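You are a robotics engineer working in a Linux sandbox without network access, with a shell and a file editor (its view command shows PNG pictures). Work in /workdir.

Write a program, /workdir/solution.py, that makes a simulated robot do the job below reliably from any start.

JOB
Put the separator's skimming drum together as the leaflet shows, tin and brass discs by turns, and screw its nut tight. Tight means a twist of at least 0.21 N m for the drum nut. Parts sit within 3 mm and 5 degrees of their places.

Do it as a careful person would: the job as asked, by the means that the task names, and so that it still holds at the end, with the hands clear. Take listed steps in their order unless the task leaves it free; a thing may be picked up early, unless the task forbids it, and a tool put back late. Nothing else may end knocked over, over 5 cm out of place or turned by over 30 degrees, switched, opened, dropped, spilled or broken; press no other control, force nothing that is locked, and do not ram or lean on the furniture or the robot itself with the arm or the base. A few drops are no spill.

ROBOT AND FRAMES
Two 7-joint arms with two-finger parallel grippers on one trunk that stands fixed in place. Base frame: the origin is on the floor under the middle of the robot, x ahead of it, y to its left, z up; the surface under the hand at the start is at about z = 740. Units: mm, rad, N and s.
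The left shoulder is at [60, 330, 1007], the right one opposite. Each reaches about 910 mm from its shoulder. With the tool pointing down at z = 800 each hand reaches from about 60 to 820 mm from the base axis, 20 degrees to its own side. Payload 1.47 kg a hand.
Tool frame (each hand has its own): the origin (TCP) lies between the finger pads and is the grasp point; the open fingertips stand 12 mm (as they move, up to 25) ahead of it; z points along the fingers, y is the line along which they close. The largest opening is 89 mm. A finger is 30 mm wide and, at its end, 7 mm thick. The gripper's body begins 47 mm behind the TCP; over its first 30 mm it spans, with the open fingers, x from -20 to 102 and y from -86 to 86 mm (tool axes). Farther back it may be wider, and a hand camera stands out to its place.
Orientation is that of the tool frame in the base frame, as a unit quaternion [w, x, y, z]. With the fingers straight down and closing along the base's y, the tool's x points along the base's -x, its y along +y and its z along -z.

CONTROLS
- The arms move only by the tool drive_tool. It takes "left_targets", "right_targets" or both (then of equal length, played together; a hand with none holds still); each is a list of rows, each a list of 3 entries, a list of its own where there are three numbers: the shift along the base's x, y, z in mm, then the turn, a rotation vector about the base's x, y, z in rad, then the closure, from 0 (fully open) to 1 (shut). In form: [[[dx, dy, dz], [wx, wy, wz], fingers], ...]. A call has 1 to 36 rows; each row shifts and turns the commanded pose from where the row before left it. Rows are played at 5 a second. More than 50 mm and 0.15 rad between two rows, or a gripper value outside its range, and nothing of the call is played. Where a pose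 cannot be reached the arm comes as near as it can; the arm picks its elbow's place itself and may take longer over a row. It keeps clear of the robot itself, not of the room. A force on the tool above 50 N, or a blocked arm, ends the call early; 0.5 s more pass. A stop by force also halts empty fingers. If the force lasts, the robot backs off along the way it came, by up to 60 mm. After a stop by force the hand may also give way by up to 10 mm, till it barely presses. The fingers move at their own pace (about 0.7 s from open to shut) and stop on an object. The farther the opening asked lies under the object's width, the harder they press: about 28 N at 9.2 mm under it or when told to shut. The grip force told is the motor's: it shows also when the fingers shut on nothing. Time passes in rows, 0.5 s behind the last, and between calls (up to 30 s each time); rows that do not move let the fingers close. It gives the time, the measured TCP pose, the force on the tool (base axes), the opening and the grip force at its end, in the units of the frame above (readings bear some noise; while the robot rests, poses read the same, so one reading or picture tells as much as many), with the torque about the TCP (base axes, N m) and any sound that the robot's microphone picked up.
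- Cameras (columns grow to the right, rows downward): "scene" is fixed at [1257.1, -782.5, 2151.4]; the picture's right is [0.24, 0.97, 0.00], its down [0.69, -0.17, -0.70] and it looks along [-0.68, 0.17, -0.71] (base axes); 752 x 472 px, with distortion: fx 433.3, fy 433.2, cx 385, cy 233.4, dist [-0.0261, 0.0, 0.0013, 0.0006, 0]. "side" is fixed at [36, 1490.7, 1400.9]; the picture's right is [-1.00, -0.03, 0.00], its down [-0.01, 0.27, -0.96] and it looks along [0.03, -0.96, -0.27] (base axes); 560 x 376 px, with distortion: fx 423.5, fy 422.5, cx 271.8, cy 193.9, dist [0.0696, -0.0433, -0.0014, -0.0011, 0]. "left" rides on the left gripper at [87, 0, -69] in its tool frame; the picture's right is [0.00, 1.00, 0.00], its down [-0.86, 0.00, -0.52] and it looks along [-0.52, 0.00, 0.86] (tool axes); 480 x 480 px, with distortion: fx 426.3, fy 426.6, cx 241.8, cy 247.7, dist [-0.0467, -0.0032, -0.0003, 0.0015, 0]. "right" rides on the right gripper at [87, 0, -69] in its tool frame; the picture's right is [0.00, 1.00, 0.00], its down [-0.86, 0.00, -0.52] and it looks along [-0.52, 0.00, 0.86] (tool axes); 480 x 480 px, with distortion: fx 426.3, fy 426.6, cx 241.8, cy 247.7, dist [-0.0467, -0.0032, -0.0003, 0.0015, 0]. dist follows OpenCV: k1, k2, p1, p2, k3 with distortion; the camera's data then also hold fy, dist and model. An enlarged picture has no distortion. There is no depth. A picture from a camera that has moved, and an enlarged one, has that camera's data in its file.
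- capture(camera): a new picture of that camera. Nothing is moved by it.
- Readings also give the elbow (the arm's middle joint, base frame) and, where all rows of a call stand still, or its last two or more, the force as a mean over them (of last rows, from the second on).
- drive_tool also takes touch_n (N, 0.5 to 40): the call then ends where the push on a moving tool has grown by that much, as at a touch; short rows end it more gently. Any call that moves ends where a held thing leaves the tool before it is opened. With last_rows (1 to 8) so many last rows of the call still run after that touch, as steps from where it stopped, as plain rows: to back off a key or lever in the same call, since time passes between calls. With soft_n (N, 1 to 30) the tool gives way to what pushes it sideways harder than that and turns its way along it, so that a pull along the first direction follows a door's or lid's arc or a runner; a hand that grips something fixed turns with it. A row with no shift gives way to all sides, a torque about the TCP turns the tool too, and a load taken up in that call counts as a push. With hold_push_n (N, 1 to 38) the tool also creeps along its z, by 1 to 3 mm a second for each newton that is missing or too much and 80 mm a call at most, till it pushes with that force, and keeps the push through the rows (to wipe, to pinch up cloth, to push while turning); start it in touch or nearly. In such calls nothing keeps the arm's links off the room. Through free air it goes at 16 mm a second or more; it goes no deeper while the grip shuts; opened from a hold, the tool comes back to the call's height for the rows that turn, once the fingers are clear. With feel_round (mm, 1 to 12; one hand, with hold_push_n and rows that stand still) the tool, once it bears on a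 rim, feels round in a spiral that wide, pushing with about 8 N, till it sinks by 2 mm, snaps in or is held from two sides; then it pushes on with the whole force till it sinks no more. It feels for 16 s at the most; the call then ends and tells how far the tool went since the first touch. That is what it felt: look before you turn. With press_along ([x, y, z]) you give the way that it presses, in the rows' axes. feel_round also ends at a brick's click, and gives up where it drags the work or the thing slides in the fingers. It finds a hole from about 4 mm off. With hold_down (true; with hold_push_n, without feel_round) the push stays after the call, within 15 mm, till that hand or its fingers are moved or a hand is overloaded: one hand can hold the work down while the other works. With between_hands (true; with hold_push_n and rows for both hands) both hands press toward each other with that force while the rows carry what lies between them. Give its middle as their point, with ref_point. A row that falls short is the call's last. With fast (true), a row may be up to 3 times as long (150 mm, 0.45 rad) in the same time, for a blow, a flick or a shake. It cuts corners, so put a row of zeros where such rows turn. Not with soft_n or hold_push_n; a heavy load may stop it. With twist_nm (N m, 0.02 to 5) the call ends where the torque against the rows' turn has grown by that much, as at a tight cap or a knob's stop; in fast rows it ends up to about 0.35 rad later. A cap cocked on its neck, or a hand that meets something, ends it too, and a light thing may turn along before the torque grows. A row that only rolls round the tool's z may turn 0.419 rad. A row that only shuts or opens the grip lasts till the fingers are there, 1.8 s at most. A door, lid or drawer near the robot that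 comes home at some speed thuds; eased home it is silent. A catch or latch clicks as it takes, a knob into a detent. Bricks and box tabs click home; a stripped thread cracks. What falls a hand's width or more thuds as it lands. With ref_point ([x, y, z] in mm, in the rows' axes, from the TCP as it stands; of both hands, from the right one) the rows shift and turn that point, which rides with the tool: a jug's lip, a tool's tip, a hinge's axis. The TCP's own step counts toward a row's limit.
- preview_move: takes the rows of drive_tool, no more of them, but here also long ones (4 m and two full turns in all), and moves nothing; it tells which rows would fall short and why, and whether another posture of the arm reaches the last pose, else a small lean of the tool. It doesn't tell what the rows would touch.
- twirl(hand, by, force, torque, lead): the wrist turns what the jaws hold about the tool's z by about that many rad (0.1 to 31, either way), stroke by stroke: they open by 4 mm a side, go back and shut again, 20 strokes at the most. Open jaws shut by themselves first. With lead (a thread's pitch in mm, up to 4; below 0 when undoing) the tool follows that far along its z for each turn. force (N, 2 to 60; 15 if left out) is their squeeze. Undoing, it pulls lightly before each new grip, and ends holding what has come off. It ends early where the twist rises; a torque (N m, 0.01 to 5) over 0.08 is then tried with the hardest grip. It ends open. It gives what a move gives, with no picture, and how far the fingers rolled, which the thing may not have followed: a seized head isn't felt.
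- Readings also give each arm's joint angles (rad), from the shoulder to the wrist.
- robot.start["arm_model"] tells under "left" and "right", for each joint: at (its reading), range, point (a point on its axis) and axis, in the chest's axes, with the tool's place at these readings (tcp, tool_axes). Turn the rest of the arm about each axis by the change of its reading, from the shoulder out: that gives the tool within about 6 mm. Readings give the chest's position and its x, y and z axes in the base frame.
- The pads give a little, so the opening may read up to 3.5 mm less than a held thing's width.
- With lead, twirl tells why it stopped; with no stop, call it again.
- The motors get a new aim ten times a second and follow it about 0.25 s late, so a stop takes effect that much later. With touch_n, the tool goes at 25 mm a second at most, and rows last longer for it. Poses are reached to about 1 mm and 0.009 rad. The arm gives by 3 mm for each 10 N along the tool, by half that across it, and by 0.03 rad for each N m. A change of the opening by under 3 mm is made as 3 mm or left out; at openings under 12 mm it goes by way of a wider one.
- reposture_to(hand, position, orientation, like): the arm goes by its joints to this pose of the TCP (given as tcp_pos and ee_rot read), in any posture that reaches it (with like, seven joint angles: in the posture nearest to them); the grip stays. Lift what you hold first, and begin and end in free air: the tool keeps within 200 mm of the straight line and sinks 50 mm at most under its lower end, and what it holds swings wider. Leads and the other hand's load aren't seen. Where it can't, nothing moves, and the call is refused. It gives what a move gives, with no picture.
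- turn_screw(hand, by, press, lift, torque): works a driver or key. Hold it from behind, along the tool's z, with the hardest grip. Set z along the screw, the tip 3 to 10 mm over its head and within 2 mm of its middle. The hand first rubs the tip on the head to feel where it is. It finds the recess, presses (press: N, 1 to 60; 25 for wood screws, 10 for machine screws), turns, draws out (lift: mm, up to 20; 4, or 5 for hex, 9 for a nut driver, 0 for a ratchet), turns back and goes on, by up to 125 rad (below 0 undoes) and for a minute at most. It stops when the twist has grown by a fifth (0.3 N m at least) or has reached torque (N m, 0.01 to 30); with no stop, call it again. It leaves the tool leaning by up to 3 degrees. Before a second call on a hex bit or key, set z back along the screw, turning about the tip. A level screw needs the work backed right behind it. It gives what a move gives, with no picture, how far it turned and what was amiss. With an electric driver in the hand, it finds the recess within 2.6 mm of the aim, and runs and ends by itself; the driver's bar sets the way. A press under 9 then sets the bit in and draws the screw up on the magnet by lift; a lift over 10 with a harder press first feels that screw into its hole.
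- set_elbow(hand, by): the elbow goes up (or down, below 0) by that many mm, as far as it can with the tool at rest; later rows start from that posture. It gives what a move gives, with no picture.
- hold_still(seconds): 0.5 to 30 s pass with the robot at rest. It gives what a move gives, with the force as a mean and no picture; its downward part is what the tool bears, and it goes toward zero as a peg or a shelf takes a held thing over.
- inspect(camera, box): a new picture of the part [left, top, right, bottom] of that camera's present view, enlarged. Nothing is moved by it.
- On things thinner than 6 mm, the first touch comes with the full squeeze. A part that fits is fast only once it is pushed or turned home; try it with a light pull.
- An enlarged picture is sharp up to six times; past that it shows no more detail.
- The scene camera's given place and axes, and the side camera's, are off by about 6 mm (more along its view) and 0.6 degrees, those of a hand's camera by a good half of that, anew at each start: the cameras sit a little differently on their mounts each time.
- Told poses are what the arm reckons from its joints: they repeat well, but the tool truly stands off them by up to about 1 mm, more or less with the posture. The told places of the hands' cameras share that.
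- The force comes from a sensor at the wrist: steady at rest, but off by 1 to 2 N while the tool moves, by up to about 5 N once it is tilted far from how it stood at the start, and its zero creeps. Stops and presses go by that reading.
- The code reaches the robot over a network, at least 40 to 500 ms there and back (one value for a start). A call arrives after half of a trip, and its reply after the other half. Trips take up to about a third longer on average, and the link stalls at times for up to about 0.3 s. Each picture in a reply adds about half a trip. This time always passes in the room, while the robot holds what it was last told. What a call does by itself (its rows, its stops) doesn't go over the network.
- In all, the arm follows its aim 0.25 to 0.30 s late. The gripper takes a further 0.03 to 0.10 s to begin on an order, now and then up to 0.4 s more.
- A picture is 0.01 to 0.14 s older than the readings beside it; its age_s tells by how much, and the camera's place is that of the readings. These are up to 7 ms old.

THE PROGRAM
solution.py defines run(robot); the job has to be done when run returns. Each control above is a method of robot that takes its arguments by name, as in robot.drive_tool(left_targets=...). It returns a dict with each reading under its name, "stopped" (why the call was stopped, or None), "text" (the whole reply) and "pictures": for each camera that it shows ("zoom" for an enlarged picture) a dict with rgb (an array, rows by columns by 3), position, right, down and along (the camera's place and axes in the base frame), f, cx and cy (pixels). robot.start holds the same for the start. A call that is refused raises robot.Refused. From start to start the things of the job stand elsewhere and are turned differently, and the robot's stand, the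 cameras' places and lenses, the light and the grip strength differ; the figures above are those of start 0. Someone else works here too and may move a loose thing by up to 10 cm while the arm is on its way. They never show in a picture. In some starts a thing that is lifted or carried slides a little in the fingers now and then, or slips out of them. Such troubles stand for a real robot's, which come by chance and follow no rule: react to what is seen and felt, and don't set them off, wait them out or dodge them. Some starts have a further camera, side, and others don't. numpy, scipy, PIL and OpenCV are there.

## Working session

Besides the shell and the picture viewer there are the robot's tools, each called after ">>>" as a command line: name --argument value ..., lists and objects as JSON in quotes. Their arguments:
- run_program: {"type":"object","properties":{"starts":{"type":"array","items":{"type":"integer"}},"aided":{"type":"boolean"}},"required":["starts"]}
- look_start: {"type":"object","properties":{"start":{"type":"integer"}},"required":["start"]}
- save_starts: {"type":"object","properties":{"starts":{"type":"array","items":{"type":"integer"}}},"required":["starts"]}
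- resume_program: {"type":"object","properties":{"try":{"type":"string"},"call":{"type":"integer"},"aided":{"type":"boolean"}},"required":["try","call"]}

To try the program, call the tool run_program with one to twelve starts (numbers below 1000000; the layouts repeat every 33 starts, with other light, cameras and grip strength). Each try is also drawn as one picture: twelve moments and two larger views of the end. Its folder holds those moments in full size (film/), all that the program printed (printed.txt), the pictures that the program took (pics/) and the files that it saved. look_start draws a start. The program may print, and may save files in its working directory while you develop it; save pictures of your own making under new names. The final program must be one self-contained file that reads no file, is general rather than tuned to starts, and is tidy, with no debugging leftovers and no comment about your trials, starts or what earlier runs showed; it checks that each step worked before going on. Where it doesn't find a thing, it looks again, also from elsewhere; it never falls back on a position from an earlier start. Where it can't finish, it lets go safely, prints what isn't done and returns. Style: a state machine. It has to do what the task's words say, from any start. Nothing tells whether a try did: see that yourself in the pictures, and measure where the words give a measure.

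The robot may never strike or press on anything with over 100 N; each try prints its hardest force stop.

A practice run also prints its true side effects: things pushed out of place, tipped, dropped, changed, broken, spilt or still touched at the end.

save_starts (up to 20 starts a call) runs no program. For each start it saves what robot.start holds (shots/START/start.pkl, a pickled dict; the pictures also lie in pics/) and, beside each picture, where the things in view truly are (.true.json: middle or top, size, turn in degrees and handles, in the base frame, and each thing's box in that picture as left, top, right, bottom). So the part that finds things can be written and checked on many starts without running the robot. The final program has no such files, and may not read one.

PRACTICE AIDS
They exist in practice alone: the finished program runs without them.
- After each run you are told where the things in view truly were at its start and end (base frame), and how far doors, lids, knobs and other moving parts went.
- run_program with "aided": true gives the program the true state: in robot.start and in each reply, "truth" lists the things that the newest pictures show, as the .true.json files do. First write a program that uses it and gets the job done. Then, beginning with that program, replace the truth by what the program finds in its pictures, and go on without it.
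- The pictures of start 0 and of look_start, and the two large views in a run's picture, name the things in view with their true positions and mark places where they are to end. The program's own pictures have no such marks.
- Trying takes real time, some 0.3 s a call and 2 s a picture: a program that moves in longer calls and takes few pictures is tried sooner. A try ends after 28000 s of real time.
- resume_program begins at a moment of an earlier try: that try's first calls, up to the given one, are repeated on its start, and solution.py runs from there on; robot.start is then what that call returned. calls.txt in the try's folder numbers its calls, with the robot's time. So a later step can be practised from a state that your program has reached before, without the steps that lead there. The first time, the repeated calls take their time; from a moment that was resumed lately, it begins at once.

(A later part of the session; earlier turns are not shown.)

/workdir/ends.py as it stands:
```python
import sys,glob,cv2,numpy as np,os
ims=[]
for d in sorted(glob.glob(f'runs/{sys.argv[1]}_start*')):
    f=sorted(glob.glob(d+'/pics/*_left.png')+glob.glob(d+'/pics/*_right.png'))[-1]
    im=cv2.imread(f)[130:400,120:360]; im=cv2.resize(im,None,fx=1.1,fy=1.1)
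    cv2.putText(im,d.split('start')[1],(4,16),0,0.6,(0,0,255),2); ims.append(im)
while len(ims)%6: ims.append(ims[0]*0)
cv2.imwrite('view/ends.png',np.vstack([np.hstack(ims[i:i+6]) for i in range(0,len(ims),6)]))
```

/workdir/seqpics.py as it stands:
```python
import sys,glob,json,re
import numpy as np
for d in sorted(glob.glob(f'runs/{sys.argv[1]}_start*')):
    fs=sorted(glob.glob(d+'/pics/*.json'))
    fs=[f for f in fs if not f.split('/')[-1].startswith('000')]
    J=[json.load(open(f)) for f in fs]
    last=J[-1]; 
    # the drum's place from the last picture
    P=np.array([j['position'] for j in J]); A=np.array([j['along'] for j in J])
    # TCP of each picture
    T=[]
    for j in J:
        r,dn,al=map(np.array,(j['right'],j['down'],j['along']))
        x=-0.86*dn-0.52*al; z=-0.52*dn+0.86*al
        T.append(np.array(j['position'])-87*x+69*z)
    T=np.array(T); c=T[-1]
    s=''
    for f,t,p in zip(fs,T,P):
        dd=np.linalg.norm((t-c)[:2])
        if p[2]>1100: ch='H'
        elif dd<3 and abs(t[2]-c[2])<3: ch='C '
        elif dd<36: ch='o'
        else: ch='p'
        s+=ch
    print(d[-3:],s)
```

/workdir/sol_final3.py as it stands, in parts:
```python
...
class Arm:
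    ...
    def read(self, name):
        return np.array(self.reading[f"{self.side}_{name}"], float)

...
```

>>> resume_program --try "053_start132" --call 228 --aided true

```text
start 132: the program ran to its end; ended at 481 s after 76 calls; force stops 0; side effects: drum hood is still touched; picture: runs/058_start132/film.png
truly, at the start (base frame, mm): tin disc middle [555.0, 125.0, 775.0], turned -90.0 degrees; brass disc middle [555.0, -105.0, 775.0], turned -90.0 degrees; tin disc middle [555.0, 215.0, 775.0], turned -90.0 degrees; brass disc middle [555.0, -195.0, 775.0], turned -90.0 degrees; tin disc middle [640.0, 125.0, 775.0], turned -90.0 degrees; brass disc middle [640.0, -105.0, 775.0], turned -90.0 degrees; tin disc middle [640.0, 215.0, 775.0], turned -90.0 degrees; dividing disc middle [640.0, -195.0, 779.0], turned -90.0 degrees; drum hood middle [730.0, -110.0, 781.0], turned -90.0 degrees; drum foot middle [600.0, 10.0, 800.0], turned -90.0 degrees
truly, at the end (base frame, mm): sealing ring middle [600.0, 9.0, 774.0], turned -95.0 degrees; tin disc middle [601.0, 9.0, 793.0], turned -91.0 degrees; brass disc middle [601.0, 9.0, 797.0], turned -93.0 degrees; tin disc middle [601.0, 9.0, 809.0], turned -88.0 degrees; brass disc middle [601.0, 9.0, 805.0], turned -91.0 degrees; tin disc middle [601.0, 10.0, 786.0], turned -89.0 degrees; brass disc middle [601.0, 9.0, 789.0], turned -93.0 degrees; tin disc middle [601.0, 9.0, 801.0], turned -91.0 degrees; dividing disc middle [601.0, 9.0, 817.0], turned -90.0 degrees; drum hood middle [601.0, 8.0, 881.0], turned -90.0 degrees; drum foot middle [601.0, 9.0, 800.0], turned -90.0 degrees; drying board middle [640.0, 10.0, 763.0], turned -90.0 degrees; skimming drum leaflet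 middle [909.0, -21.0, 873.0], turned -91.0 degrees; wrapped apple cheese middle [530.0, 40.0, 556.0], turned -90.0 degrees; brown mailer left front ear middle [493.0, -153.0, 541.0], turned to -0.0 degrees (shut 90.0, open 0.0); brown mailer middle [585.0, -275.0, 541.0], turned -90.0 degrees
truly, parts that move: brown mailer left front ear turns from 90 (shut) to 0 (open) degrees: -0 at the start, -0 to -0 on the way, -0 at the end
start [-95, -89, -93, -91, -93, -91, -92, -88, -90] [([601.0, 10.0], -90.0), ([601.0, 9.0], -90.0)]
slow (0, 0) [ -0.1   0.9 -61.6] f=[0.1, -1.2, -0.3] [-95, -89, -93, -91, -93, -91, -92, -88, -90] [([601.0, 10.0], -90.0), ([601.0, 8.0], -90.0)]
slow (1.8, 0) [  1.5   0.4 -61.4] f=[-1.1, -0.6, 0.9] [-95, -89, -93, -91, -93, -91, -92, -88, -90] [([601.0, 9.0], -90.0), ([601.0, 8.0], -90.0)]
slow (-1.0, 0) [ -1.2   0.1 -62. ] f=[0.2, -1.4, -0.2] [-95, -89, -93, -91, -93, -91, -92, -88, -90] [([601.0, 9.0], -90.0), ([601.0, 8.0], -90.0)]
slow (0, 1.8) [  0.4   1.6 -61.9] f=[0.1, -1.2, -0.4] [-95, -89, -93, -91, -93, -91, -92, -88, -90] [([601.0, 9.0], -90.0), ([601.0, 8.0], -90.0)]
slow (0, -1.5) [ -0.2  -1.4 -61.3] f=[-0.2, -0.5, 0.0] [-95, -89, -93, -91, -93, -91, -92, -88, -90] [([601.0, 9.0], -90.0), ([601.0, 9.0], -90.0)]
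soft (0, 0) [ -0.1   0.6 -61.9] f=[-0.3, -1.2, -0.6] [-95, -89, -93, -91, -93, -91, -92, -88, -90] [([601.0, 9.0], -90.0), ([601.0, 8.0], -90.0)]
soft (1.8, 0) [  1.1   0.  -62.1] f=[-0.4, -1.0, -0.2] [-95, -89, -93, -91, -93, -91, -92, -88, -90] [([601.0, 9.0], -90.0), ([601.0, 10.0], -90.0)]
soft (-1.0, 0) [ -1.    0.5 -62.9] f=[0.2, -1.5, -0.4] [-95, -89, -93, -91, -93, -91, -92, -88, -90] [([601.0, 9.0], -90.0), ([601.0, 9.0], -90.0)]
soft (0, 1.8) [ -0.1   1.7 -62.3] f=[-0.2, -1.3, -0.4] [-95, -89, -93, -91, -93, -91, -92, -88, -90] [([601.0, 9.0], -90.0), ([601.0, 8.0], -90.0)]
soft (0, -1.5) [  0.6  -0.9 -61.8] f=[-0.8, 0.4, 0.6] [-95, -89, -93, -91, -93, -91, -91, -88, -90] [([601.0, 9.0], -90.0), ([601.0, 8.0], -90.0)]
as is (0, 0) [  0.2  -0.3 -62. ] f=[-0.2, -1.4, -0.4] [-95, -89, -93, -91, -93, -91, -91, -88, -90] [([601.0, 9.0], -90.0), ([601.0, 9.0], -90.0)]
as is (1.8, 0) [  1.1  -0.1 -61.9] f=[-1.7, -0.7, 0.1] [-95, -89, -93, -91, -93, -91, -91, -88, -90] [([601.0, 9.0], -90.0), ([601.0, 9.0], -90.0)]
as is (-1.0, 0) [ -1.1  -0.2 -61.9] f=[-0.2, -1.2, -0.5] [-95, -89, -93, -91, -93, -91, -91, -88, -90] [([601.0, 9.0], -90.0), ([601.0, 8.0], -90.0)]
as is (0, 1.8) [  0.4   1.5 -61.4] f=[0.1, -0.9, -0.5] [-95, -89, -93, -91, -93, -91, -91, -88, -90] [([601.0, 9.0], -90.0), ([601.0, 9.0], -90.0)]
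as is (0, -1.5) [ -0.1  -1.1 -61.9] f=[-0.8, 0.3, 0.6] [-95, -89, -93, -91, -93, -91, -91, -88, -90] [([601.0, 9.0], -90.0), ([601.0, 8.0], -90.0)]
```

```bash
cd /workdir && cat mk.sh; head -3 src/20_vision.py | cat -A | head; tail -3 src/10_motion.py | cat -A
```

```text
#!/bin/bash
cd /workdir
if [ "$1" = final ]; then cat src/[0-9]*.py > solution.py
else cat src/[0-9]*.py devhook.py > solution.py
  if [ -n "$1" ]; then python3 - "$1" <<'P'
import sys
s=open('solution.py').read(); t=''.join('    '+l for l in open(sys.argv[1]).readlines())
open('solution.py','w').write(s.replace('    #TEST\n',t))
P
  fi
fi; python3 -m py_compile solution.py && wc -l solution.py
$
# Green over red, and blue over green.$
TINTS = {"red": (0.53, 0.72), "yellow": (0.74, 0.45), "grey": (0.97, 0.95), "blue": (1.34, 1.12)}$
            if self.call("drive_tool", **{f"{self.side}_targets": rows[i:i + 36]}, **guards)["stopped"]:$
                break$
        return self.reading["stopped"]$
```

```bash
cd /workdir && sed -i '1s/^/\n/' src/20_vision.py && ./mk.sh final && diff solution.py sol_final3.py; cp solution.py sol_final4.py; grep -nE "print\(|open\(|truth|pickle|import " solution.py; python3 -m pyflakes solution.py 2>&1 | head; python3 - <<'E'
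import ast,re
s=open('/workdir/solution.py').read()
t=ast.parse(s)
names=[n.name for n in ast.walk(t) if isinstance(n,(ast.FunctionDef,ast.ClassDef))]
names+=[x.id for n in t.body if isinstance(n,ast.Assign) for tt in n.targets for x in ast.walk(tt) if isinstance(x,ast.Name)]
print('used once:',[n for n in names if len(re.findall(r'\b'+n+r'\b',s))<2])
attrs=set(re.findall(r'self\.(\w+)',s)); print('attr once:',[a for a in attrs if len(re.findall(r'\b'+a+r'\b',s))<2])
print('longest',max(map(len,s.splitlines())))
E
```

```text
1258 solution.py
167d166
< 
12:import contextlib
13:import itertools
14:import math
15:from dataclasses import dataclass, field, replace
17:import cv2
18:import numpy as np
19:from scipy.optimize import least_squares
20:from scipy.spatial.transform import Rotation
1242:        print("Not done:", ", ".join(kind.name for kind, _ in STEPS[self.step:]), "and tightening the nut")
1257:            print("A call was refused:", refusal)
python3.13: No module named pyflakes
used once: []
attr once: []
longest 138
```

>>> run_program --starts '[136,137,138,139,140,141,142,143,144,145,146,147]' --aided false

```text
start 136: the program ran to its end; ended at 641 s after 290 calls; force stops 0; side effects: none; picture: runs/059_start136/film.png
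truly, at the start (base frame, mm): tin disc middle [555.0, 125.0, 775.0], turned -90.0 degrees; brass disc middle [555.0, -105.0, 775.0], turned -90.0 degrees; tin disc middle [555.0, 215.0, 775.0], turned -90.0 degrees; brass disc middle [555.0, -195.0, 775.0], turned -90.0 degrees; tin disc middle [640.0, 125.0, 775.0], turned -90.0 degrees; brass disc middle [640.0, -105.0, 775.0], turned -90.0 degrees; tin disc middle [640.0, 215.0, 775.0], turned -90.0 degrees; dividing disc middle [640.0, -195.0, 779.0], turned -90.0 degrees; drum hood middle [757.0, -155.0, 781.0], turned -106.0 degrees; key dish middle [765.0, 740.0, 856.0], turned -77.0 degrees; shoe brush middle [712.0, 758.0, 752.0], turned -90.0 degrees; shoe brush drawer middle [709.0, 755.0, 739.0], slid to 0.0 (shut 0.0, open 192.0); hall light switch middle [901.0, 605.0, 1100.0], turned to 14.0 degrees (shut 0.0, open 14.0)
truly, at the end (base frame, mm): sealing ring middle [600.0, 10.0, 774.0], turned -89.0 degrees; tin disc middle [600.0, 9.0, 794.0], turned -86.0 degrees; brass disc middle [600.0, 10.0, 798.0], turned -90.0 degrees; brass disc middle [600.0, 10.0, 806.0], turned -90.0 degrees; tin disc middle [600.0, 9.0, 786.0], turned -90.0 degrees; brass disc middle [600.0, 10.0, 790.0], turned -87.0 degrees; dividing disc middle [599.0, 10.0, 818.0], turned -89.0 degrees; drum hood middle [600.0, 11.0, 805.0], turned -105.0 degrees; drum nut middle [600.0, 10.0, 841.0], turned -105.0 degrees; work kitchen light switch middle [901.0, 510.0, 1100.0], turned to 14.0 degrees (shut 0.0, open 14.0); hall light switch middle [901.0, 605.0, 1100.0], turned to 14.0 degrees (shut 0.0, open 14.0); key dish middle [765.0, 740.0, 856.0], turned -77.0 degrees
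truly, parts that move: shoe brush drawer slides from 0 (shut) to 192 (open) mm: 0 at the start, 0 to 0 on the way, 0 at the end; hall light switch turns from 0 (shut) to 14 (open) degrees: 14 at the start, 14 to 14 on the way, 14 at the end; work kitchen light switch turns from 0 (shut) to 14 (open) degrees: 14 at the start, 14 to 14 on the way, 14 at the end; brown mailer left inner wall turns from 90 (shut) to 0 (open) degrees: 0 at the start, 0 to 0 on the way, 0 at the end; brown mailer left outer wall turns from 90 (shut) to 0 (open) degrees: 0 at the start, 0 to 0 on the way, 0 at the end; brown mailer left front ear turns from 90 (shut) to 0 (open) degrees: -0 at the start, -0 to -0 on the way, -0 at the end; brown mailer front wall turns from 90 (shut) to 0 (open) degrees: 0 at the start, 0 to 0 on the way, 0 at the end; brown mailer back wall turns from 90 (shut) to 0 (open) degrees: 0 at the start, 0 to 0 on the way, 0 at the end

start 137: the program ran to its end; ended at 626 s after 278 calls; force stops 0; side effects: none; picture: runs/059_start137/film.png
truly, at the start (base frame, mm): sealing ring middle [730.0, 180.0, 762.0], turned -90.0 degrees; tin disc middle [555.0, 175.0, 775.0], turned -90.0 degrees; brass disc middle [555.0, -55.0, 775.0], turned -90.0 degrees; tin disc middle [555.0, 265.0, 775.0], turned -90.0 degrees; brass disc middle [555.0, -145.0, 775.0], turned -90.0 degrees; tin disc middle [640.0, 175.0, 775.0], turned -90.0 degrees; brass disc middle [640.0, -55.0, 775.0], turned -90.0 degrees; tin disc middle [640.0, 265.0, 775.0], turned -90.0 degrees; dividing disc middle [640.0, -145.0, 779.0], turned -90.0 degrees; drum hood middle [737.0, -79.0, 781.0], turned -80.0 degrees; drum nut middle [775.0, 12.0, 758.0],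 turned -38.0 degrees; drum foot middle [600.0, 60.0, 800.0], turned -90.0 degrees; drying board middle [640.0, 60.0, 763.0], turned -90.0 degrees
truly, at the end (base frame, mm): sealing ring middle [599.0, 59.0, 774.0], turned -94.0 degrees; tin disc middle [599.0, 59.0, 794.0], turned -90.0 degrees; brass disc middle [600.0, 59.0, 798.0], turned -90.0 degrees; brass disc middle [600.0, 59.0, 806.0], turned -90.0 degrees; tin disc middle [600.0, 59.0, 786.0], turned -90.0 degrees; brass disc middle [600.0, 60.0, 790.0], turned -90.0 degrees; dividing disc middle [600.0, 59.0, 818.0], turned -89.0 degrees; drum hood middle [599.0, 59.0, 805.0], turned -81.0 degrees; drum nut middle [600.0, 60.0, 841.0], turned -68.0 degrees; drum foot middle [600.0, 60.0, 800.0], turned -90.0 degrees; drying board middle [640.0, 60.0, 763.0], turned -90.0 degrees
truly, parts that move: brown mailer left inner wall turns from 90 (shut) to 0 (open) degrees: 0 at the start, 0 to 0 on the way, 0 at the end; brown mailer front wall turns from 90 (shut) to 0 (open) degrees: 0 at the start, 0 to 0 on the way, 0 at the end; brown mailer back wall turns from 90 (shut) to 0 (open) degrees: 0 at the start, 0 to 0 on the way, 0 at the end; brown mailer lid turns from 90 (shut) to 0 (open) degrees: 0 at the start, 0 to 0 on the way, 0 at the end

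start 138: the program ran to its end; ended at 609 s after 277 calls; force stops 0; side effects: none; picture: runs/059_start138/film.png
truly, at the start (base frame, mm): sealing ring middle [730.0, 130.0, 762.0], turned -90.0 degrees; tin disc middle [555.0, 125.0, 775.0], turned -90.0 degrees; brass disc middle [555.0, -105.0, 775.0], turned -90.0 degrees; tin disc middle [555.0, 215.0, 775.0], turned -90.0 degrees; brass disc middle [555.0, -195.0, 775.0], turned -90.0 degrees; tin disc middle [640.0, 125.0, 775.0], turned -90.0 degrees; brass disc middle [640.0, -105.0, 775.0], turned -90.0 degrees; tin disc middle [640.0, 215.0, 775.0], turned -90.0 degrees; dividing disc middle [640.0, -195.0, 779.0], turned -90.0 degrees; drum hood middle [736.0, -179.0, 781.0], turned 150.0 degrees; drum nut middle [764.0, -24.0, 758.0], turned -123.0 degrees; drum foot middle [600.0, 10.0, 800.0], turned -90.0 degrees; drying board middle [640.0, 10.0, 763.0], turned -90.0 degrees
truly, at the end (base frame, mm): sealing ring middle [600.0, 11.0, 774.0], turned -89.0 degrees; tin disc middle [601.0, 10.0, 794.0], turned -89.0 degrees; brass disc middle [601.0, 10.0, 798.0], turned -89.0 degrees; tin disc middle [601.0, 9.0, 810.0], turned -89.0 degrees; brass disc middle [601.0, 10.0, 806.0], turned -88.0 degrees; tin disc middle [601.0, 9.0, 786.0], turned -89.0 degrees; brass disc middle [601.0, 10.0, 790.0], turned -91.0 degrees; tin disc middle [601.0, 10.0, 802.0], turned -89.0 degrees; dividing disc middle [600.0, 10.0, 818.0], turned -88.0 degrees; drum hood middle [601.0, 10.0, 805.0], turned 151.0 degrees; drum nut middle [600.0, 10.0, 841.0], turned -155.0 degrees; work kitchen light switch middle [901.0, 510.0, 1100.0], turned to 14.0 degrees (shut 0.0, open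 14.0); hall light switch middle [901.0, 605.0, 1100.0], turned to 14.0 degrees (shut 0.0, open 14.0)
truly, parts that move: work kitchen light switch turns from 0 (shut) to 14 (open) degrees: 14 at the start, 14 to 14 on the way, 14 at the end; hall light switch turns from 0 (shut) to 14 (open) degrees: 14 at the start, 14 to 14 on the way, 14 at the end; brown mailer right outer wall turns from 90 (shut) to 0 (open) degrees: 0 at the start, 0 to 0 on the way, 0 at the end; brown mailer right inner wall turns from 90 (shut) to 0 (open) degrees: 0 at the start, 0 to 0 on the way, 0 at the end

start 139: the program ran to its end; ended at 651 s after 276 calls; force stops 0; side effects: none; picture: runs/059_start139/film.png
truly, at the start (base frame, mm): sealing ring middle [730.0, 130.0, 762.0], turned -90.0 degrees; tin disc middle [555.0, 125.0, 775.0], turned -90.0 degrees; brass disc middle [555.0, -105.0, 775.0], turned -90.0 degrees; tin disc middle [555.0, 215.0, 775.0], turned -90.0 degrees; brass disc middle [555.0, -195.0, 775.0], turned -90.0 degrees; tin disc middle [640.0, 125.0, 775.0], turned -90.0 degrees; brass disc middle [640.0, -105.0, 775.0], turned -90.0 degrees; tin disc middle [640.0, 215.0, 775.0], turned -90.0 degrees; dividing disc middle [640.0, -195.0, 779.0], turned -90.0 degrees; drum hood middle [757.0, -160.0, 781.0], turned -55.0 degrees; drum nut middle [772.0, -29.0, 758.0], turned -86.0 degrees; drum foot middle [600.0, 10.0, 800.0], turned -90.0 degrees; drying board middle [640.0, 10.0, 763.0], turned -90.0 degrees
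truly, at the end (base frame, mm): sealing ring middle [600.0, 10.0, 774.0], turned -93.0 degrees; tin disc middle [600.0, 9.0, 794.0], turned -90.0 degrees; brass disc middle [600.0, 9.0, 798.0], turned -90.0 degrees; tin disc middle [600.0, 9.0, 810.0], turned -90.0 degrees; brass disc middle [600.0, 9.0, 806.0], turned -89.0 degrees; tin disc middle [600.0, 9.0, 786.0], turned -90.0 degrees; brass disc middle [600.0, 10.0, 790.0], turned -90.0 degrees; tin disc middle [600.0, 9.0, 802.0], turned -87.0 degrees; dividing disc middle [601.0, 9.0, 818.0], turned -89.0 degrees; drum hood middle [600.0, 9.0, 805.0], turned -55.0 degrees; drum nut middle [600.0, 10.0, 841.0], turned -108.0 degrees; work kitchen light switch middle [901.0, 510.0, 1100.0], turned to 14.0 degrees (shut 0.0, open 14.0); hall light switch middle [901.0, 605.0, 1100.0], turned to 14.0 degrees (shut 0.0, open 14.0); drum foot middle [600.0, 10.0, 800.0], turned -90.0 degrees
truly, parts that move: work kitchen light switch turns from 0 (shut) to 14 (open) degrees: 14 at the start, 14 to 14 on the way, 14 at the end; hall light switch turns from 0 (shut) to 14 (open) degrees: 14 at the start, 14 to 14 on the way, 14 at the end; brown mailer right back ear turns from 90 (shut) to 0 (open) degrees: 0 at the start, 0 to 0 on the way, 0 at the end; brown mailer right front ear turns from 90 (shut) to 0 (open) degrees: -0 at the start, -0 to -0 on the way, -0 at the end; brown mailer right outer wall turns from 90 (shut) to 0 (open) degrees: 0 at the start, 0 to 0 on the way, 0 at the end; brown mailer right lid wing turns from 90 (shut) to 0 (open) degrees: 0 at the start, 0 to 0 on the way, 0 at the end

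start 140: the program ran to its end; ended at 551 s after 291 calls; force stops 0; side effects: none; picture: runs/059_start140/film.png
truly, at the start (base frame, mm): sealing ring middle [730.0, 180.0, 762.0], turned -90.0 degrees; tin disc middle [555.0, 175.0, 775.0], turned -90.0 degrees; brass disc middle [555.0, -55.0, 775.0], turned -90.0 degrees; tin disc middle [555.0, 265.0, 775.0], turned -90.0 degrees; brass disc middle [555.0, -145.0, 775.0], turned -90.0 degrees; tin disc middle [640.0, 175.0, 775.0], turned -90.0 degrees; brass disc middle [640.0, -55.0, 775.0], turned -90.0 degrees; tin disc middle [640.0, 265.0, 775.0], turned -90.0 degrees; dividing disc middle [640.0, -145.0, 779.0], turned -90.0 degrees; drum hood middle [743.0, -90.0, 781.0], turned -7.0 degrees; drum nut middle [770.0, 17.0, 758.0], turned 76.0 degrees; drum foot middle [600.0, 60.0, 800.0], turned -90.0 degrees; drying board middle [640.0, 60.0, 763.0], turned -90.0 degrees
truly, at the end (base frame, mm): sealing ring middle [599.0, 60.0, 774.0], turned -87.0 degrees; tin disc middle [600.0, 60.0, 794.0], turned -84.0 degrees; brass disc middle [600.0, 60.0, 798.0], turned -84.0 degrees; tin disc middle [600.0, 60.0, 810.0], turned -85.0 degrees; brass disc middle [600.0, 60.0, 806.0], turned -82.0 degrees; tin disc middle [600.0, 60.0, 786.0], turned -84.0 degrees; brass disc middle [600.0, 60.0, 790.0], turned -84.0 degrees; tin disc middle [599.0, 60.0, 802.0], turned -85.0 degrees; dividing disc middle [600.0, 59.0, 818.0], turned -87.0 degrees; drum hood middle [599.0, 59.0, 805.0], turned 16.0 degrees; drum nut middle [600.0, 60.0, 841.0], turned 38.0 degrees; work kitchen light switch middle [901.0, 560.0, 1100.0], turned to 14.0 degrees (shut 0.0, open 14.0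); drum foot middle [600.0, 60.0, 800.0], turned -88.0 degrees; drying board middle [640.0, 60.0, 763.0], turned -90.0 degrees; hall light switch middle [901.0, 655.0, 1100.0], turned to 14.0 degrees (shut 0.0, open 14.0)
truly, parts that move: work kitchen light switch turns from 0 (shut) to 14 (open) degrees: 14 at the start, 14 to 14 on the way, 14 at the end; hall light switch turns from 0 (shut) to 14 (open) degrees: 14 at the start, 14 to 14 on the way, 14 at the end; brown mailer back wall turns from 90 (shut) to 0 (open) degrees: 0 at the start, 0 to 0 on the way, 0 at the end; brown mailer front wall turns from 90 (shut) to 0 (open) degrees: 0 at the start, 0 to 0 on the way, 0 at the end; brown mailer lid turns from 90 (shut) to 0 (open) degrees: 0 at the start, 0 to 0 on the way, 0 at the end

start 141: the program ran to its end; ended at 609 s after 307 calls; force stops 0; side effects: none; picture: runs/059_start141/film.png
truly, at the start (base frame, mm): sealing ring middle [730.0, 230.0, 762.0], turned -90.0 degrees; tin disc middle [555.0, 225.0, 775.0], turned -90.0 degrees; brass disc middle [555.0, -5.0, 775.0], turned -90.0 degrees; tin disc middle [555.0, 315.0, 775.0], turned -90.0 degrees; brass disc middle [555.0, -95.0, 775.0], turned -90.0 degrees; tin disc middle [640.0, 225.0, 775.0], turned -90.0 degrees; brass disc middle [640.0, -5.0, 775.0], turned -90.0 degrees; tin disc middle [640.0, 315.0, 775.0], turned -90.0 degrees; dividing disc middle [640.0, -95.0, 779.0], turned -90.0 degrees; drum hood middle [759.0, -46.0, 781.0], turned 16.0 degrees; drum nut middle [775.0, 61.0, 758.0], turned -149.0 degrees; drum foot middle [600.0, 110.0, 800.0], turned -90.0 degrees; drying board middle [640.0, 110.0, 763.0], turned -90.0 degrees
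truly, at the end (base frame, mm): sealing ring middle [601.0, 110.0, 774.0], turned -87.0 degrees; dividing disc middle [600.0, 111.0, 818.0], turned 37.0 degrees; drum hood middle [600.0, 109.0, 805.0], turned 20.0 degrees; drum nut middle [600.0, 110.0, 841.0], turned 151.0 degrees; drum foot middle [600.0, 110.0, 800.0], turned -88.0 degrees; drying board middle [640.0, 110.0, 763.0], turned -90.0 degrees
truly, parts that move: brown mailer back wall turns from 90 (shut) to 0 (open) degrees: 0 at the start, 0 to 0 on the way, 0 at the end; brown mailer front wall turns from 90 (shut) to 0 (open) degrees: 0 at the start, 0 to 0 on the way, 0 at the end; brown mailer lid turns from 90 (shut) to 0 (open) degrees: 0 at the start, 0 to 0 on the way, 0 at the end

start 142: the program ran to its end; ended at 601 s after 285 calls; force stops 0; side effects: none; picture: runs/059_start142/film.png
truly, at the start (base frame, mm): sealing ring middle [730.0, 130.0, 762.0], turned -90.0 degrees; tin disc middle [555.0, 125.0, 775.0], turned -90.0 degrees; brass disc middle [555.0, -105.0, 775.0], turned -90.0 degrees; tin disc middle [555.0, 215.0, 775.0], turned -90.0 degrees; brass disc middle [555.0, -195.0, 775.0], turned -90.0 degrees; tin disc middle [640.0, 125.0, 775.0], turned -90.0 degrees; brass disc middle [640.0, -105.0, 775.0], turned -90.0 degrees; tin disc middle [640.0, 215.0, 775.0], turned -90.0 degrees; dividing disc middle [640.0, -195.0, 779.0], turned -90.0 degrees; drum hood middle [751.0, -167.0, 781.0], turned -174.0 degrees; drum nut middle [769.0, -10.0, 758.0], turned -67.0 degrees; drum foot middle [600.0, 10.0, 800.0], turned -90.0 degrees; drying board middle [640.0, 10.0, 763.0], turned -90.0 degrees
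truly, at the end (base frame, mm): sealing ring middle [600.0, 9.0, 774.0], turned -97.0 degrees; tin disc middle [601.0, 10.0, 794.0], turned -89.0 degrees; brass disc middle [601.0, 10.0, 798.0], turned -89.0 degrees; tin disc middle [601.0, 9.0, 810.0], turned -88.0 degrees; brass disc middle [601.0, 9.0, 806.0], turned -90.0 degrees; tin disc middle [601.0, 9.0, 786.0], turned -89.0 degrees; brass disc middle [601.0, 9.0, 790.0], turned -89.0 degrees; tin disc middle [601.0, 10.0, 802.0], turned -88.0 degrees; dividing disc middle [601.0, 9.0, 818.0], turned -89.0 degrees; drum hood middle [600.0, 9.0, 805.0], turned -172.0 degrees; drum foot middle [600.0, 10.0, 800.0], turned -89.0 degrees
truly, parts that move: brown mailer left front ear turns from 90 (shut) to 0 (open) degrees: -0 at the start, -0 to -0 on the way, -0 at the end; brown mailer front wall turns from 90 (shut) to 0 (open) degrees: 0 at the start, 0 to 0 on the way, 0 at the end; brown mailer back wall turns from 90 (shut) to 0 (open) degrees: 0 at the start, 0 to 0 on the way, 0 at the end; brown mailer lid turns from 90 (shut) to 0 (open) degrees: 0 at the start, 0 to 0 on the way, 0 at the end

start 143: the program ran to its end; ended at 546 s after 280 calls; force stops 0; side effects: none; picture: runs/059_start143/film.png
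truly, at the start (base frame, mm): sealing ring middle [730.0, 180.0, 762.0], turned -90.0 degrees; tin disc middle [555.0, 175.0, 775.0], turned -90.0 degrees; brass disc middle [555.0, -55.0, 775.0], turned -90.0 degrees; tin disc middle [555.0, 265.0, 775.0], turned -90.0 degrees; brass disc middle [555.0, -145.0, 775.0], turned -90.0 degrees; tin disc middle [640.0, 175.0, 775.0], turned -90.0 degrees; brass disc middle [640.0, -55.0, 775.0], turned -90.0 degrees; tin disc middle [640.0, 265.0, 775.0], turned -90.0 degrees; dividing disc middle [640.0, -145.0, 779.0], turned -90.0 degrees; drum hood middle [722.0, -98.0, 781.0], turned 104.0 degrees; drum nut middle [756.0, 108.0, 758.0], turned 49.0 degrees; drum foot middle [600.0, 60.0, 800.0], turned -90.0 degrees
truly, at the end (base frame, mm): sealing ring middle [600.0, 60.0, 774.0], turned -88.0 degrees; tin disc middle [601.0, 60.0, 794.0], turned -89.0 degrees; brass disc middle [601.0, 60.0, 798.0], turned -90.0 degrees; tin disc middle [600.0, 60.0, 810.0], turned -88.0 degrees; brass disc middle [601.0, 60.0, 806.0], turned -90.0 degrees; tin disc middle [601.0, 60.0, 786.0], turned -91.0 degrees; brass disc middle [601.0, 60.0, 790.0], turned -89.0 degrees; tin disc middle [601.0, 60.0, 802.0], turned -90.0 degrees; dividing disc middle [600.0, 60.0, 818.0], turned -87.0 degrees; drum hood middle [600.0, 60.0, 805.0], turned 104.0 degrees; drum nut middle [600.0, 60.0, 841.0], turned 20.0 degrees; work kitchen light switch middle [901.0, 560.0, 1100.0], turned to 14.0 degrees (shut 0.0, open 14.0); drum foot middle [600.0, 60.0, 800.0], turned -89.0 degrees; drying board middle [640.0, 60.0, 763.0], turned -90.0 degrees
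truly, parts that move: work kitchen light switch turns from 0 (shut) to 14 (open) degrees: 14 at the start, 14 to 14 on the way, 14 at the end

start 144: the program ran to its end; ended at 596 s after 280 calls; force stops 0; side effects: none; picture: runs/059_start144/film.png
truly, at the start (base frame, mm): sealing ring middle [730.0, 130.0, 762.0], turned -90.0 degrees; tin disc middle [555.0, 125.0, 775.0], turned -90.0 degrees; brass disc middle [555.0, -105.0, 775.0], turned -90.0 degrees; tin disc middle [555.0, 215.0, 775.0], turned -90.0 degrees; brass disc middle [555.0, -195.0, 775.0], turned -90.0 degrees; tin disc middle [640.0, 125.0, 775.0], turned -90.0 degrees; brass disc middle [640.0, -105.0, 775.0], turned -90.0 degrees; tin disc middle [640.0, 215.0, 775.0], turned -90.0 degrees; dividing disc middle [640.0, -195.0, 779.0], turned -90.0 degrees; drum hood middle [724.0, -207.0, 781.0], turned -66.0 degrees; drum nut middle [725.0, 10.0, 758.0], turned -90.0 degrees; drum foot middle [600.0, 10.0, 800.0], turned -90.0 degrees; drying board middle [640.0, 10.0, 763.0], turned -90.0 degrees
truly, at the end (base frame, mm): sealing ring middle [599.0, 10.0, 774.0], turned -91.0 degrees; tin disc middle [600.0, 10.0, 794.0], turned -94.0 degrees; brass disc middle [600.0, 10.0, 798.0], turned -93.0 degrees; tin disc middle [600.0, 10.0, 810.0], turned -93.0 degrees; brass disc middle [599.0, 10.0, 806.0], turned -93.0 degrees; tin disc middle [600.0, 10.0, 786.0], turned -92.0 degrees; brass disc middle [600.0, 10.0, 790.0], turned -94.0 degrees; tin disc middle [600.0, 10.0, 802.0], turned -93.0 degrees; dividing disc middle [600.0, 10.0, 818.0], turned -93.0 degrees; drum hood middle [600.0, 10.0, 805.0], turned -69.0 degrees; drum nut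 middle [600.0, 10.0, 841.0], turned -127.0 degrees; work kitchen light switch middle [901.0, 510.0, 1100.0], turned to 14.0 degrees (shut 0.0, open 14.0); hall light switch middle [901.0, 605.0, 1100.0], turned to 14.0 degrees (shut 0.0, open 14.0)
truly, parts that move: work kitchen light switch turns from 0 (shut) to 14 (open) degrees: 14 at the start, 14 to 14 on the way, 14 at the end; hall light switch turns from 0 (shut) to 14 (open) degrees: 14 at the start, 14 to 14 on the way, 14 at the end; brown mailer right outer wall turns from 90 (shut) to 0 (open) degrees: 0 at the start, 0 to 0 on the way, 0 at the end; brown mailer right inner wall turns from 90 (shut) to 0 (open) degrees: 0 at the start, 0 to 0 on the way, 0 at the end

start 145: the program ran to its end; ended at 710 s after 311 calls; force stops 0; side effects: none; picture: runs/059_start145/film.png
truly, at the start (base frame, mm): sealing ring middle [730.0, 180.0, 762.0], turned -90.0 degrees; tin disc middle [555.0, 175.0, 775.0], turned -90.0 degrees; brass disc middle [555.0, -55.0, 775.0], turned -90.0 degrees; tin disc middle [555.0, 265.0, 775.0], turned -90.0 degrees; brass disc middle [555.0, -145.0, 775.0], turned -90.0 degrees; tin disc middle [640.0, 175.0, 775.0], turned -90.0 degrees; brass disc middle [640.0, -55.0, 775.0], turned -90.0 degrees; tin disc middle [640.0, 265.0, 775.0], turned -90.0 degrees; dividing disc middle [640.0, -145.0, 779.0], turned -90.0 degrees; drum hood middle [745.0, -115.0, 781.0], turned -177.0 degrees; drum nut middle [763.0, 59.0, 758.0], turned 72.0 degrees; drum foot middle [600.0, 60.0, 800.0], turned -90.0 degrees; drying board middle [640.0, 60.0, 763.0], turned -90.0 degrees
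truly, at the end (base frame, mm): dividing disc middle [600.0, 60.0, 818.0], turned -87.0 degrees; drum hood middle [600.0, 60.0, 805.0], turned -177.0 degrees; drum nut middle [600.0, 60.0, 841.0], turned 46.0 degrees; drum foot middle [600.0, 60.0, 800.0], turned -91.0 degrees; drying board middle [640.0, 60.0, 763.0], turned -90.0 degrees; hall light switch middle [901.0, 655.0, 1100.0], turned to 14.0 degrees (shut 0.0, open 14.0)
truly, parts that move: hall light switch turns from 0 (shut) to 14 (open) degrees: 14 at the start, 14 to 14 on the way, 14 at the end; brown mailer left outer wall turns from 90 (shut) to 0 (open) degrees: 0 at the start, 0 to 0 on the way, 0 at the end; brown mailer back wall turns from 90 (shut) to 0 (open) degrees: 0 at the start, 0 to 0 on the way, 0 at the end; brown mailer front wall turns from 90 (shut) to 0 (open) degrees: 0 at the start, 0 to 0 on the way, 0 at the end

start 146: the program ran to its end; ended at 541 s after 284 calls; force stops 0; side effects: none; picture: runs/059_start146/film.png
truly, at the start (base frame, mm): sealing ring middle [730.0, 80.0, 762.0], turned -90.0 degrees; tin disc middle [555.0, 75.0, 775.0], turned -90.0 degrees; brass disc middle [555.0, -155.0, 775.0], turned -90.0 degrees; tin disc middle [555.0, 165.0, 775.0], turned -90.0 degrees; brass disc middle [555.0, -245.0, 775.0], turned -90.0 degrees; tin disc middle [640.0, 75.0, 775.0], turned -90.0 degrees; brass disc middle [640.0, -155.0, 775.0], turned -90.0 degrees; tin disc middle [640.0, 165.0, 775.0], turned -90.0 degrees; dividing disc middle [640.0, -245.0, 779.0], turned -90.0 degrees; drum hood middle [757.0, -183.0, 781.0], turned 92.0 degrees; drum nut middle [768.0, -61.0, 758.0], turned -43.0 degrees; drum foot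 middle [600.0, -40.0, 800.0], turned -90.0 degrees; drying board middle [640.0, -40.0, 763.0], turned -90.0 degrees
truly, at the end (base frame, mm): sealing ring middle [600.0, -41.0, 774.0], turned -99.0 degrees; tin disc middle [600.0, -40.0, 794.0], turned -91.0 degrees; brass disc middle [600.0, -41.0, 798.0], turned -90.0 degrees; tin disc middle [600.0, -40.0, 810.0], turned -90.0 degrees; brass disc middle [600.0, -40.0, 806.0], turned -90.0 degrees; tin disc middle [600.0, -40.0, 786.0], turned -91.0 degrees; brass disc middle [600.0, -40.0, 790.0], turned -91.0 degrees; tin disc middle [600.0, -40.0, 802.0], turned -90.0 degrees; dividing disc middle [600.0, -40.0, 818.0], turned -91.0 degrees; drum hood middle [600.0, -39.0, 805.0], turned 92.0 degrees; work kitchen light switch middle [901.0, 460.0, 1100.0], turned to 14.0 degrees (shut 0.0, open 14.0); key dish middle [765.0, 690.0, 856.0], turned -77.0 degrees; hall light switch middle [901.0, 555.0, 1100.0], turned to 14.0 degrees (shut 0.0, open 14.0); drum foot middle [600.0, -40.0, 800.0], turned -90.0 degrees; shoe brush drawer middle [709.0, 705.0, 739.0], slid to 0.0 (shut 0.0, open 192.0); drying board middle [640.0, -40.0, 763.0], turned -90.0 degrees
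truly, parts that move: work kitchen light switch turns from 0 (shut) to 14 (open) degrees: 14 at the start, 14 to 14 on the way, 14 at the end; hall light switch turns from 0 (shut) to 14 (open) degrees: 14 at the start, 14 to 14 on the way, 14 at the end; shoe brush drawer slides from 0 (shut) to 192 (open) mm: 0 at the start, 0 to 0 on the way, 0 at the end; brown mailer back wall turns from 90 (shut) to 0 (open) degrees: 0 at the start, 0 to 0 on the way, 0 at the end; brown mailer front wall turns from 90 (shut) to 0 (open) degrees: 0 at the start, 0 to 0 on the way, 0 at the end; brown mailer lid turns from 90 (shut) to 0 (open) degrees: 0 at the start, 0 to 0 on the way, 0 at the end

start 147: the program ran to its end; ended at 563 s after 283 calls; force stops 0; side effects: none; picture: runs/059_start147/film.png
truly, at the start (base frame, mm): sealing ring middle [730.0, 130.0, 762.0], turned -90.0 degrees; tin disc middle [555.0, 125.0, 775.0], turned -90.0 degrees; brass disc middle [555.0, -105.0, 775.0], turned -90.0 degrees; tin disc middle [555.0, 215.0, 775.0], turned -90.0 degrees; brass disc middle [555.0, -195.0, 775.0], turned -90.0 degrees; tin disc middle [640.0, 125.0, 775.0], turned -90.0 degrees; brass disc middle [640.0, -105.0, 775.0], turned -90.0 degrees; tin disc middle [640.0, 215.0, 775.0], turned -90.0 degrees; dividing disc middle [640.0, -195.0, 779.0], turned -90.0 degrees; drum hood middle [730.0, -110.0, 781.0], turned -90.0 degrees; drum nut middle [725.0, 10.0, 758.0], turned -90.0 degrees; drum foot middle [600.0, 10.0, 800.0], turned -90.0 degrees; drying board middle [640.0, 10.0, 763.0], turned -90.0 degrees
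truly, at the end (base frame, mm): sealing ring middle [599.0, 10.0, 774.0], turned -97.0 degrees; tin disc middle [600.0, 9.0, 794.0], turned -90.0 degrees; brass disc middle [600.0, 9.0, 798.0], turned -90.0 degrees; tin disc middle [600.0, 10.0, 810.0], turned -89.0 degrees; brass disc middle [601.0, 9.0, 806.0], turned -89.0 degrees; tin disc middle [601.0, 9.0, 786.0], turned -90.0 degrees; brass disc middle [601.0, 9.0, 790.0], turned -90.0 degrees; tin disc middle [600.0, 10.0, 802.0], turned -89.0 degrees; dividing disc middle [600.0, 10.0, 818.0], turned -91.0 degrees; drum hood middle [600.0, 9.0, 805.0], turned -90.0 degrees; drum nut middle [600.0, 10.0, 841.0], turned -126.0 degrees; work kitchen light switch middle [901.0, 510.0, 1100.0], turned to 14.0 degrees (shut 0.0, open 14.0); hall light switch middle [901.0, 605.0, 1100.0], turned to 14.0 degrees (shut 0.0, open 14.0); key dish middle [765.0, 740.0, 856.0], turned -77.0 degrees
truly, parts that move: work kitchen light switch turns from 0 (shut) to 14 (open) degrees: 14 at the start, 14 to 14 on the way, 14 at the end; hall light switch turns from 0 (shut) to 14 (open) degrees: 14 at the start, 14 to 14 on the way, 14 at the end; brown mailer right front ear turns from 90 (shut) to 0 (open) degrees: -0 at the start, -0 to -0 on the way, -0 at the end; brown mailer right outer wall turns from 90 (shut) to 0 (open) degrees: 0 at the start, 0 to 0 on the way, 0 at the end; brown mailer right back ear turns from 90 (shut) to 0 (open) degrees: 0 at the start, 0 to 0 on the way, 0 at the end; brown mailer right lid wing turns from 90 (shut) to 0 (open) degrees: 0 at the start, 0 to 0 on the way, 0 at the end
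```

```bash
cd /workdir && for d in runs/059_start*; do echo -n "${d#*start}:[$(cat $d/printed.txt | tr '\n' '|')] "; done; echo; python3 ends.py 059; python3 seqpics.py 059; python3 - <<'E'
import glob
for d in sorted(glob.glob('runs/059_start*')):
    L=[l.split() for l in open(d+'/calls.txt') if l[0].isdigit()]
    s=[];n=0
    for l in L:
        if l[3]=='capture': s.append(str(n)); n=0
        elif l[3]=='twirl': s.append(f'{n}T'); n=0
        else: n+=1
    print(d[-3:],' '.join(s[11:]).replace('2 1 6 1 5','D').replace('2 1 6 1 6','D').replace('2T 3','T'))
E
```

```text
136:[] 137:[] 138:[] 139:[] 140:[] 141:[] 142:[] 143:[] 144:[] 145:[] 146:[] 147:[] 
136 HooooooooHHppppooC ppooC ppooC ppooC ppooC ppooC ppooC C ppooC ppooC ppooC ppppooC C C C 
137 HooooooooHHppooC ppooC ppooC ppooC ppooC ppooC ppppooC ppooC ppooC ppooC ppC oC C C C 
138 HooooooooHHppppooC ppooC ppooC ppooC ppooC ppooC ppooC ppooC ppooC ppooC ppC oC C C C 
139 HooooooooHHppooC ppooC ppooC ppooC ppooC ppooC ppooC ppooC ppooC ppooC ppC oC C C C 
140 HooooooooHHppooC ppooC ppooC ppooC ppooC ppooC ppppooC ppooC ppppooC ppooC ppppC oC C C C 
141 HooooooooHHppppooC ppooC ppoooppooC ppoooppooC ppoooppooC ppooC ppoooppC C C ppHppppC oC C C C 
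142 HoooC ooooHHppppooC ppooC ppooC ppppooC ppooC ppooC ppooC ppppooC ppooC ppooC ppC oC C C C 
143 HooooooooHHppppooC ppooC ppooC ppooC ppooC ppooC ppooC ppooC ppooC ppooC ppppC oC C C C 
144 HooooooooHHppooC ppooC ppooC ppooC ppooC ppooC ppooC ppooC ppooC ppooC ppppooC C C C 
145 HooooooooHHppppooC ppooC ppooC ppooC ppooC ppooC ppooC ppooC ppooC ppooC ppppC C C ppHppppooC C C C 
146 HooooooooHHppppoooppoooppooC ppoooppooC ppoooppppooC ppoooppooC ppooC ppC oC C C C 
147 HooooooooHHppppooC ppooC ppooC ppooC ppooC ppooC ppooC ppooC ppooC ppooC ppppooC C C C 
136 2 1 1 1 7 1 4 1 1 6 1 6 D D D D D 7 D D 1 1 6 1 6 2 1 1 1 7 1 4 T T T
137 2 1 7 1 5 1 1 6 1 5 D D D D 2 1 1 1 6 1 5 D D 1 1 6 1 5 2 1 7 1 4 T T T
138 2 1 1 1 7 1 4 1 1 6 1 6 D D D D D D D 1 1 6 1 5 1 1 7 1 5 T T T
139 2 1 7 1 4 1 1 6 1 5 D D D D D D D 1 1 6 1 6 1 1 7 1 4 T T T
140 2 1 7 1 4 1 1 6 1 5 D D D D 2 1 D D 2 1 D 1 1 6 1 5 2 1 1 1 7 1 5 T T T
141 2 1 1 1 7 1 4 1 1 6 1 5 D D D D D D D 1 1 6 1 6 2 1 9 1 1 1 1 1 1 1 2 1 6 1 4 T T T
142 2 1 2 1 7 1 4 1 1 6 1 5 D 2 1 1 1 6 1 5 D D D 2 1 1 1 6 1 6 D 1 1 6 1 5 1 1 7 1 4 T T T
143 2 1 1 1 7 1 4 1 1 6 1 5 D D D D D D D 1 1 6 1 5 2 1 1 1 6 1 4 T T T
144 2 1 7 1 4 1 1 6 1 5 D D D D D D D 1 1 6 1 6 2 1 1 1 7 1 5 T T T
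145 2 1 1 1 7 1 4 1 1 6 1 5 D D D D D D D 1 1 6 1 6 2 1 1 1 9 1 1 1 1 1 1 1 2 1 7 1 4 T T T
146 2 1 2 1 7 1 4 1 1 6 1 6 D D D D 2 1 1 1 6 1 5 D D 1 1 6 1 6 1 1 7 1 5 T T T
147 2 1 1 1 7 1 5 1 1 6 1 5 D D D D D D D 1 1 6 1 6 2 1 1 1 7 1 4 T T T
```

View /workdir/view/ends.png

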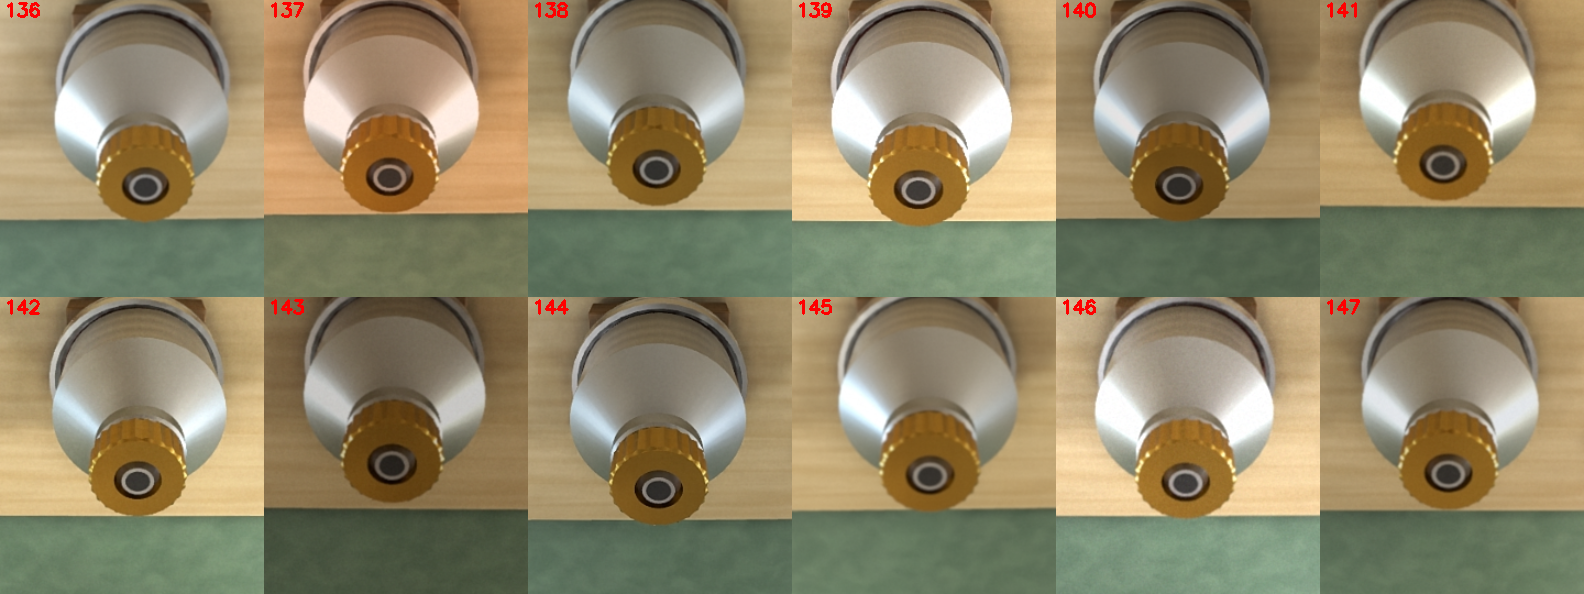

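```bash
cd /workdir && python3 - <<'E'
import glob,cv2,numpy as np
def pics(r): return [f for f in sorted(glob.glob(f'runs/{r}/pics/*.png')) if not f.split('/')[-1].startswith('000')]
def tile(f,t,box=(60,440,50,430)):
    im=cv2.resize(cv2.imread(f)[box[0]:box[1],box[2]:box[3]],(170,170),interpolation=cv2.INTER_AREA)
    cv2.putText(im,t+' '+f.split('/')[-1][:3],(3,13),0,0.45,(0,0,255),1); return im
rows=[]
for r in ('059_start141','059_start145'):
    fs=pics(r); rows.append(np.hstack([tile(fs[i],r[-3:]) for i in (-17,-16,-13,-11,-10,-9,-7,-6,-4)]))
for r,idx in (('059_start141',[17+5*i for i in range(9)]),('059_start145',[17+5*i for i in range(9)]),('053_start128',[15,20,25,30,36,41,48,53,58])):
    fs=pics(r); rows.append(np.hstack([tile(fs[i],r[-3:],(100,340,120,360)) for i in idx]))
cv2.imwrite('view/sheet.png',np.vstack(rows))
E
grep twirl runs/059_start146/calls.txt; cp solution.py sol_final4.py
```

```text
265 418.4 s twirl
272 477.5 s twirl
279 534.8 s twirl
```

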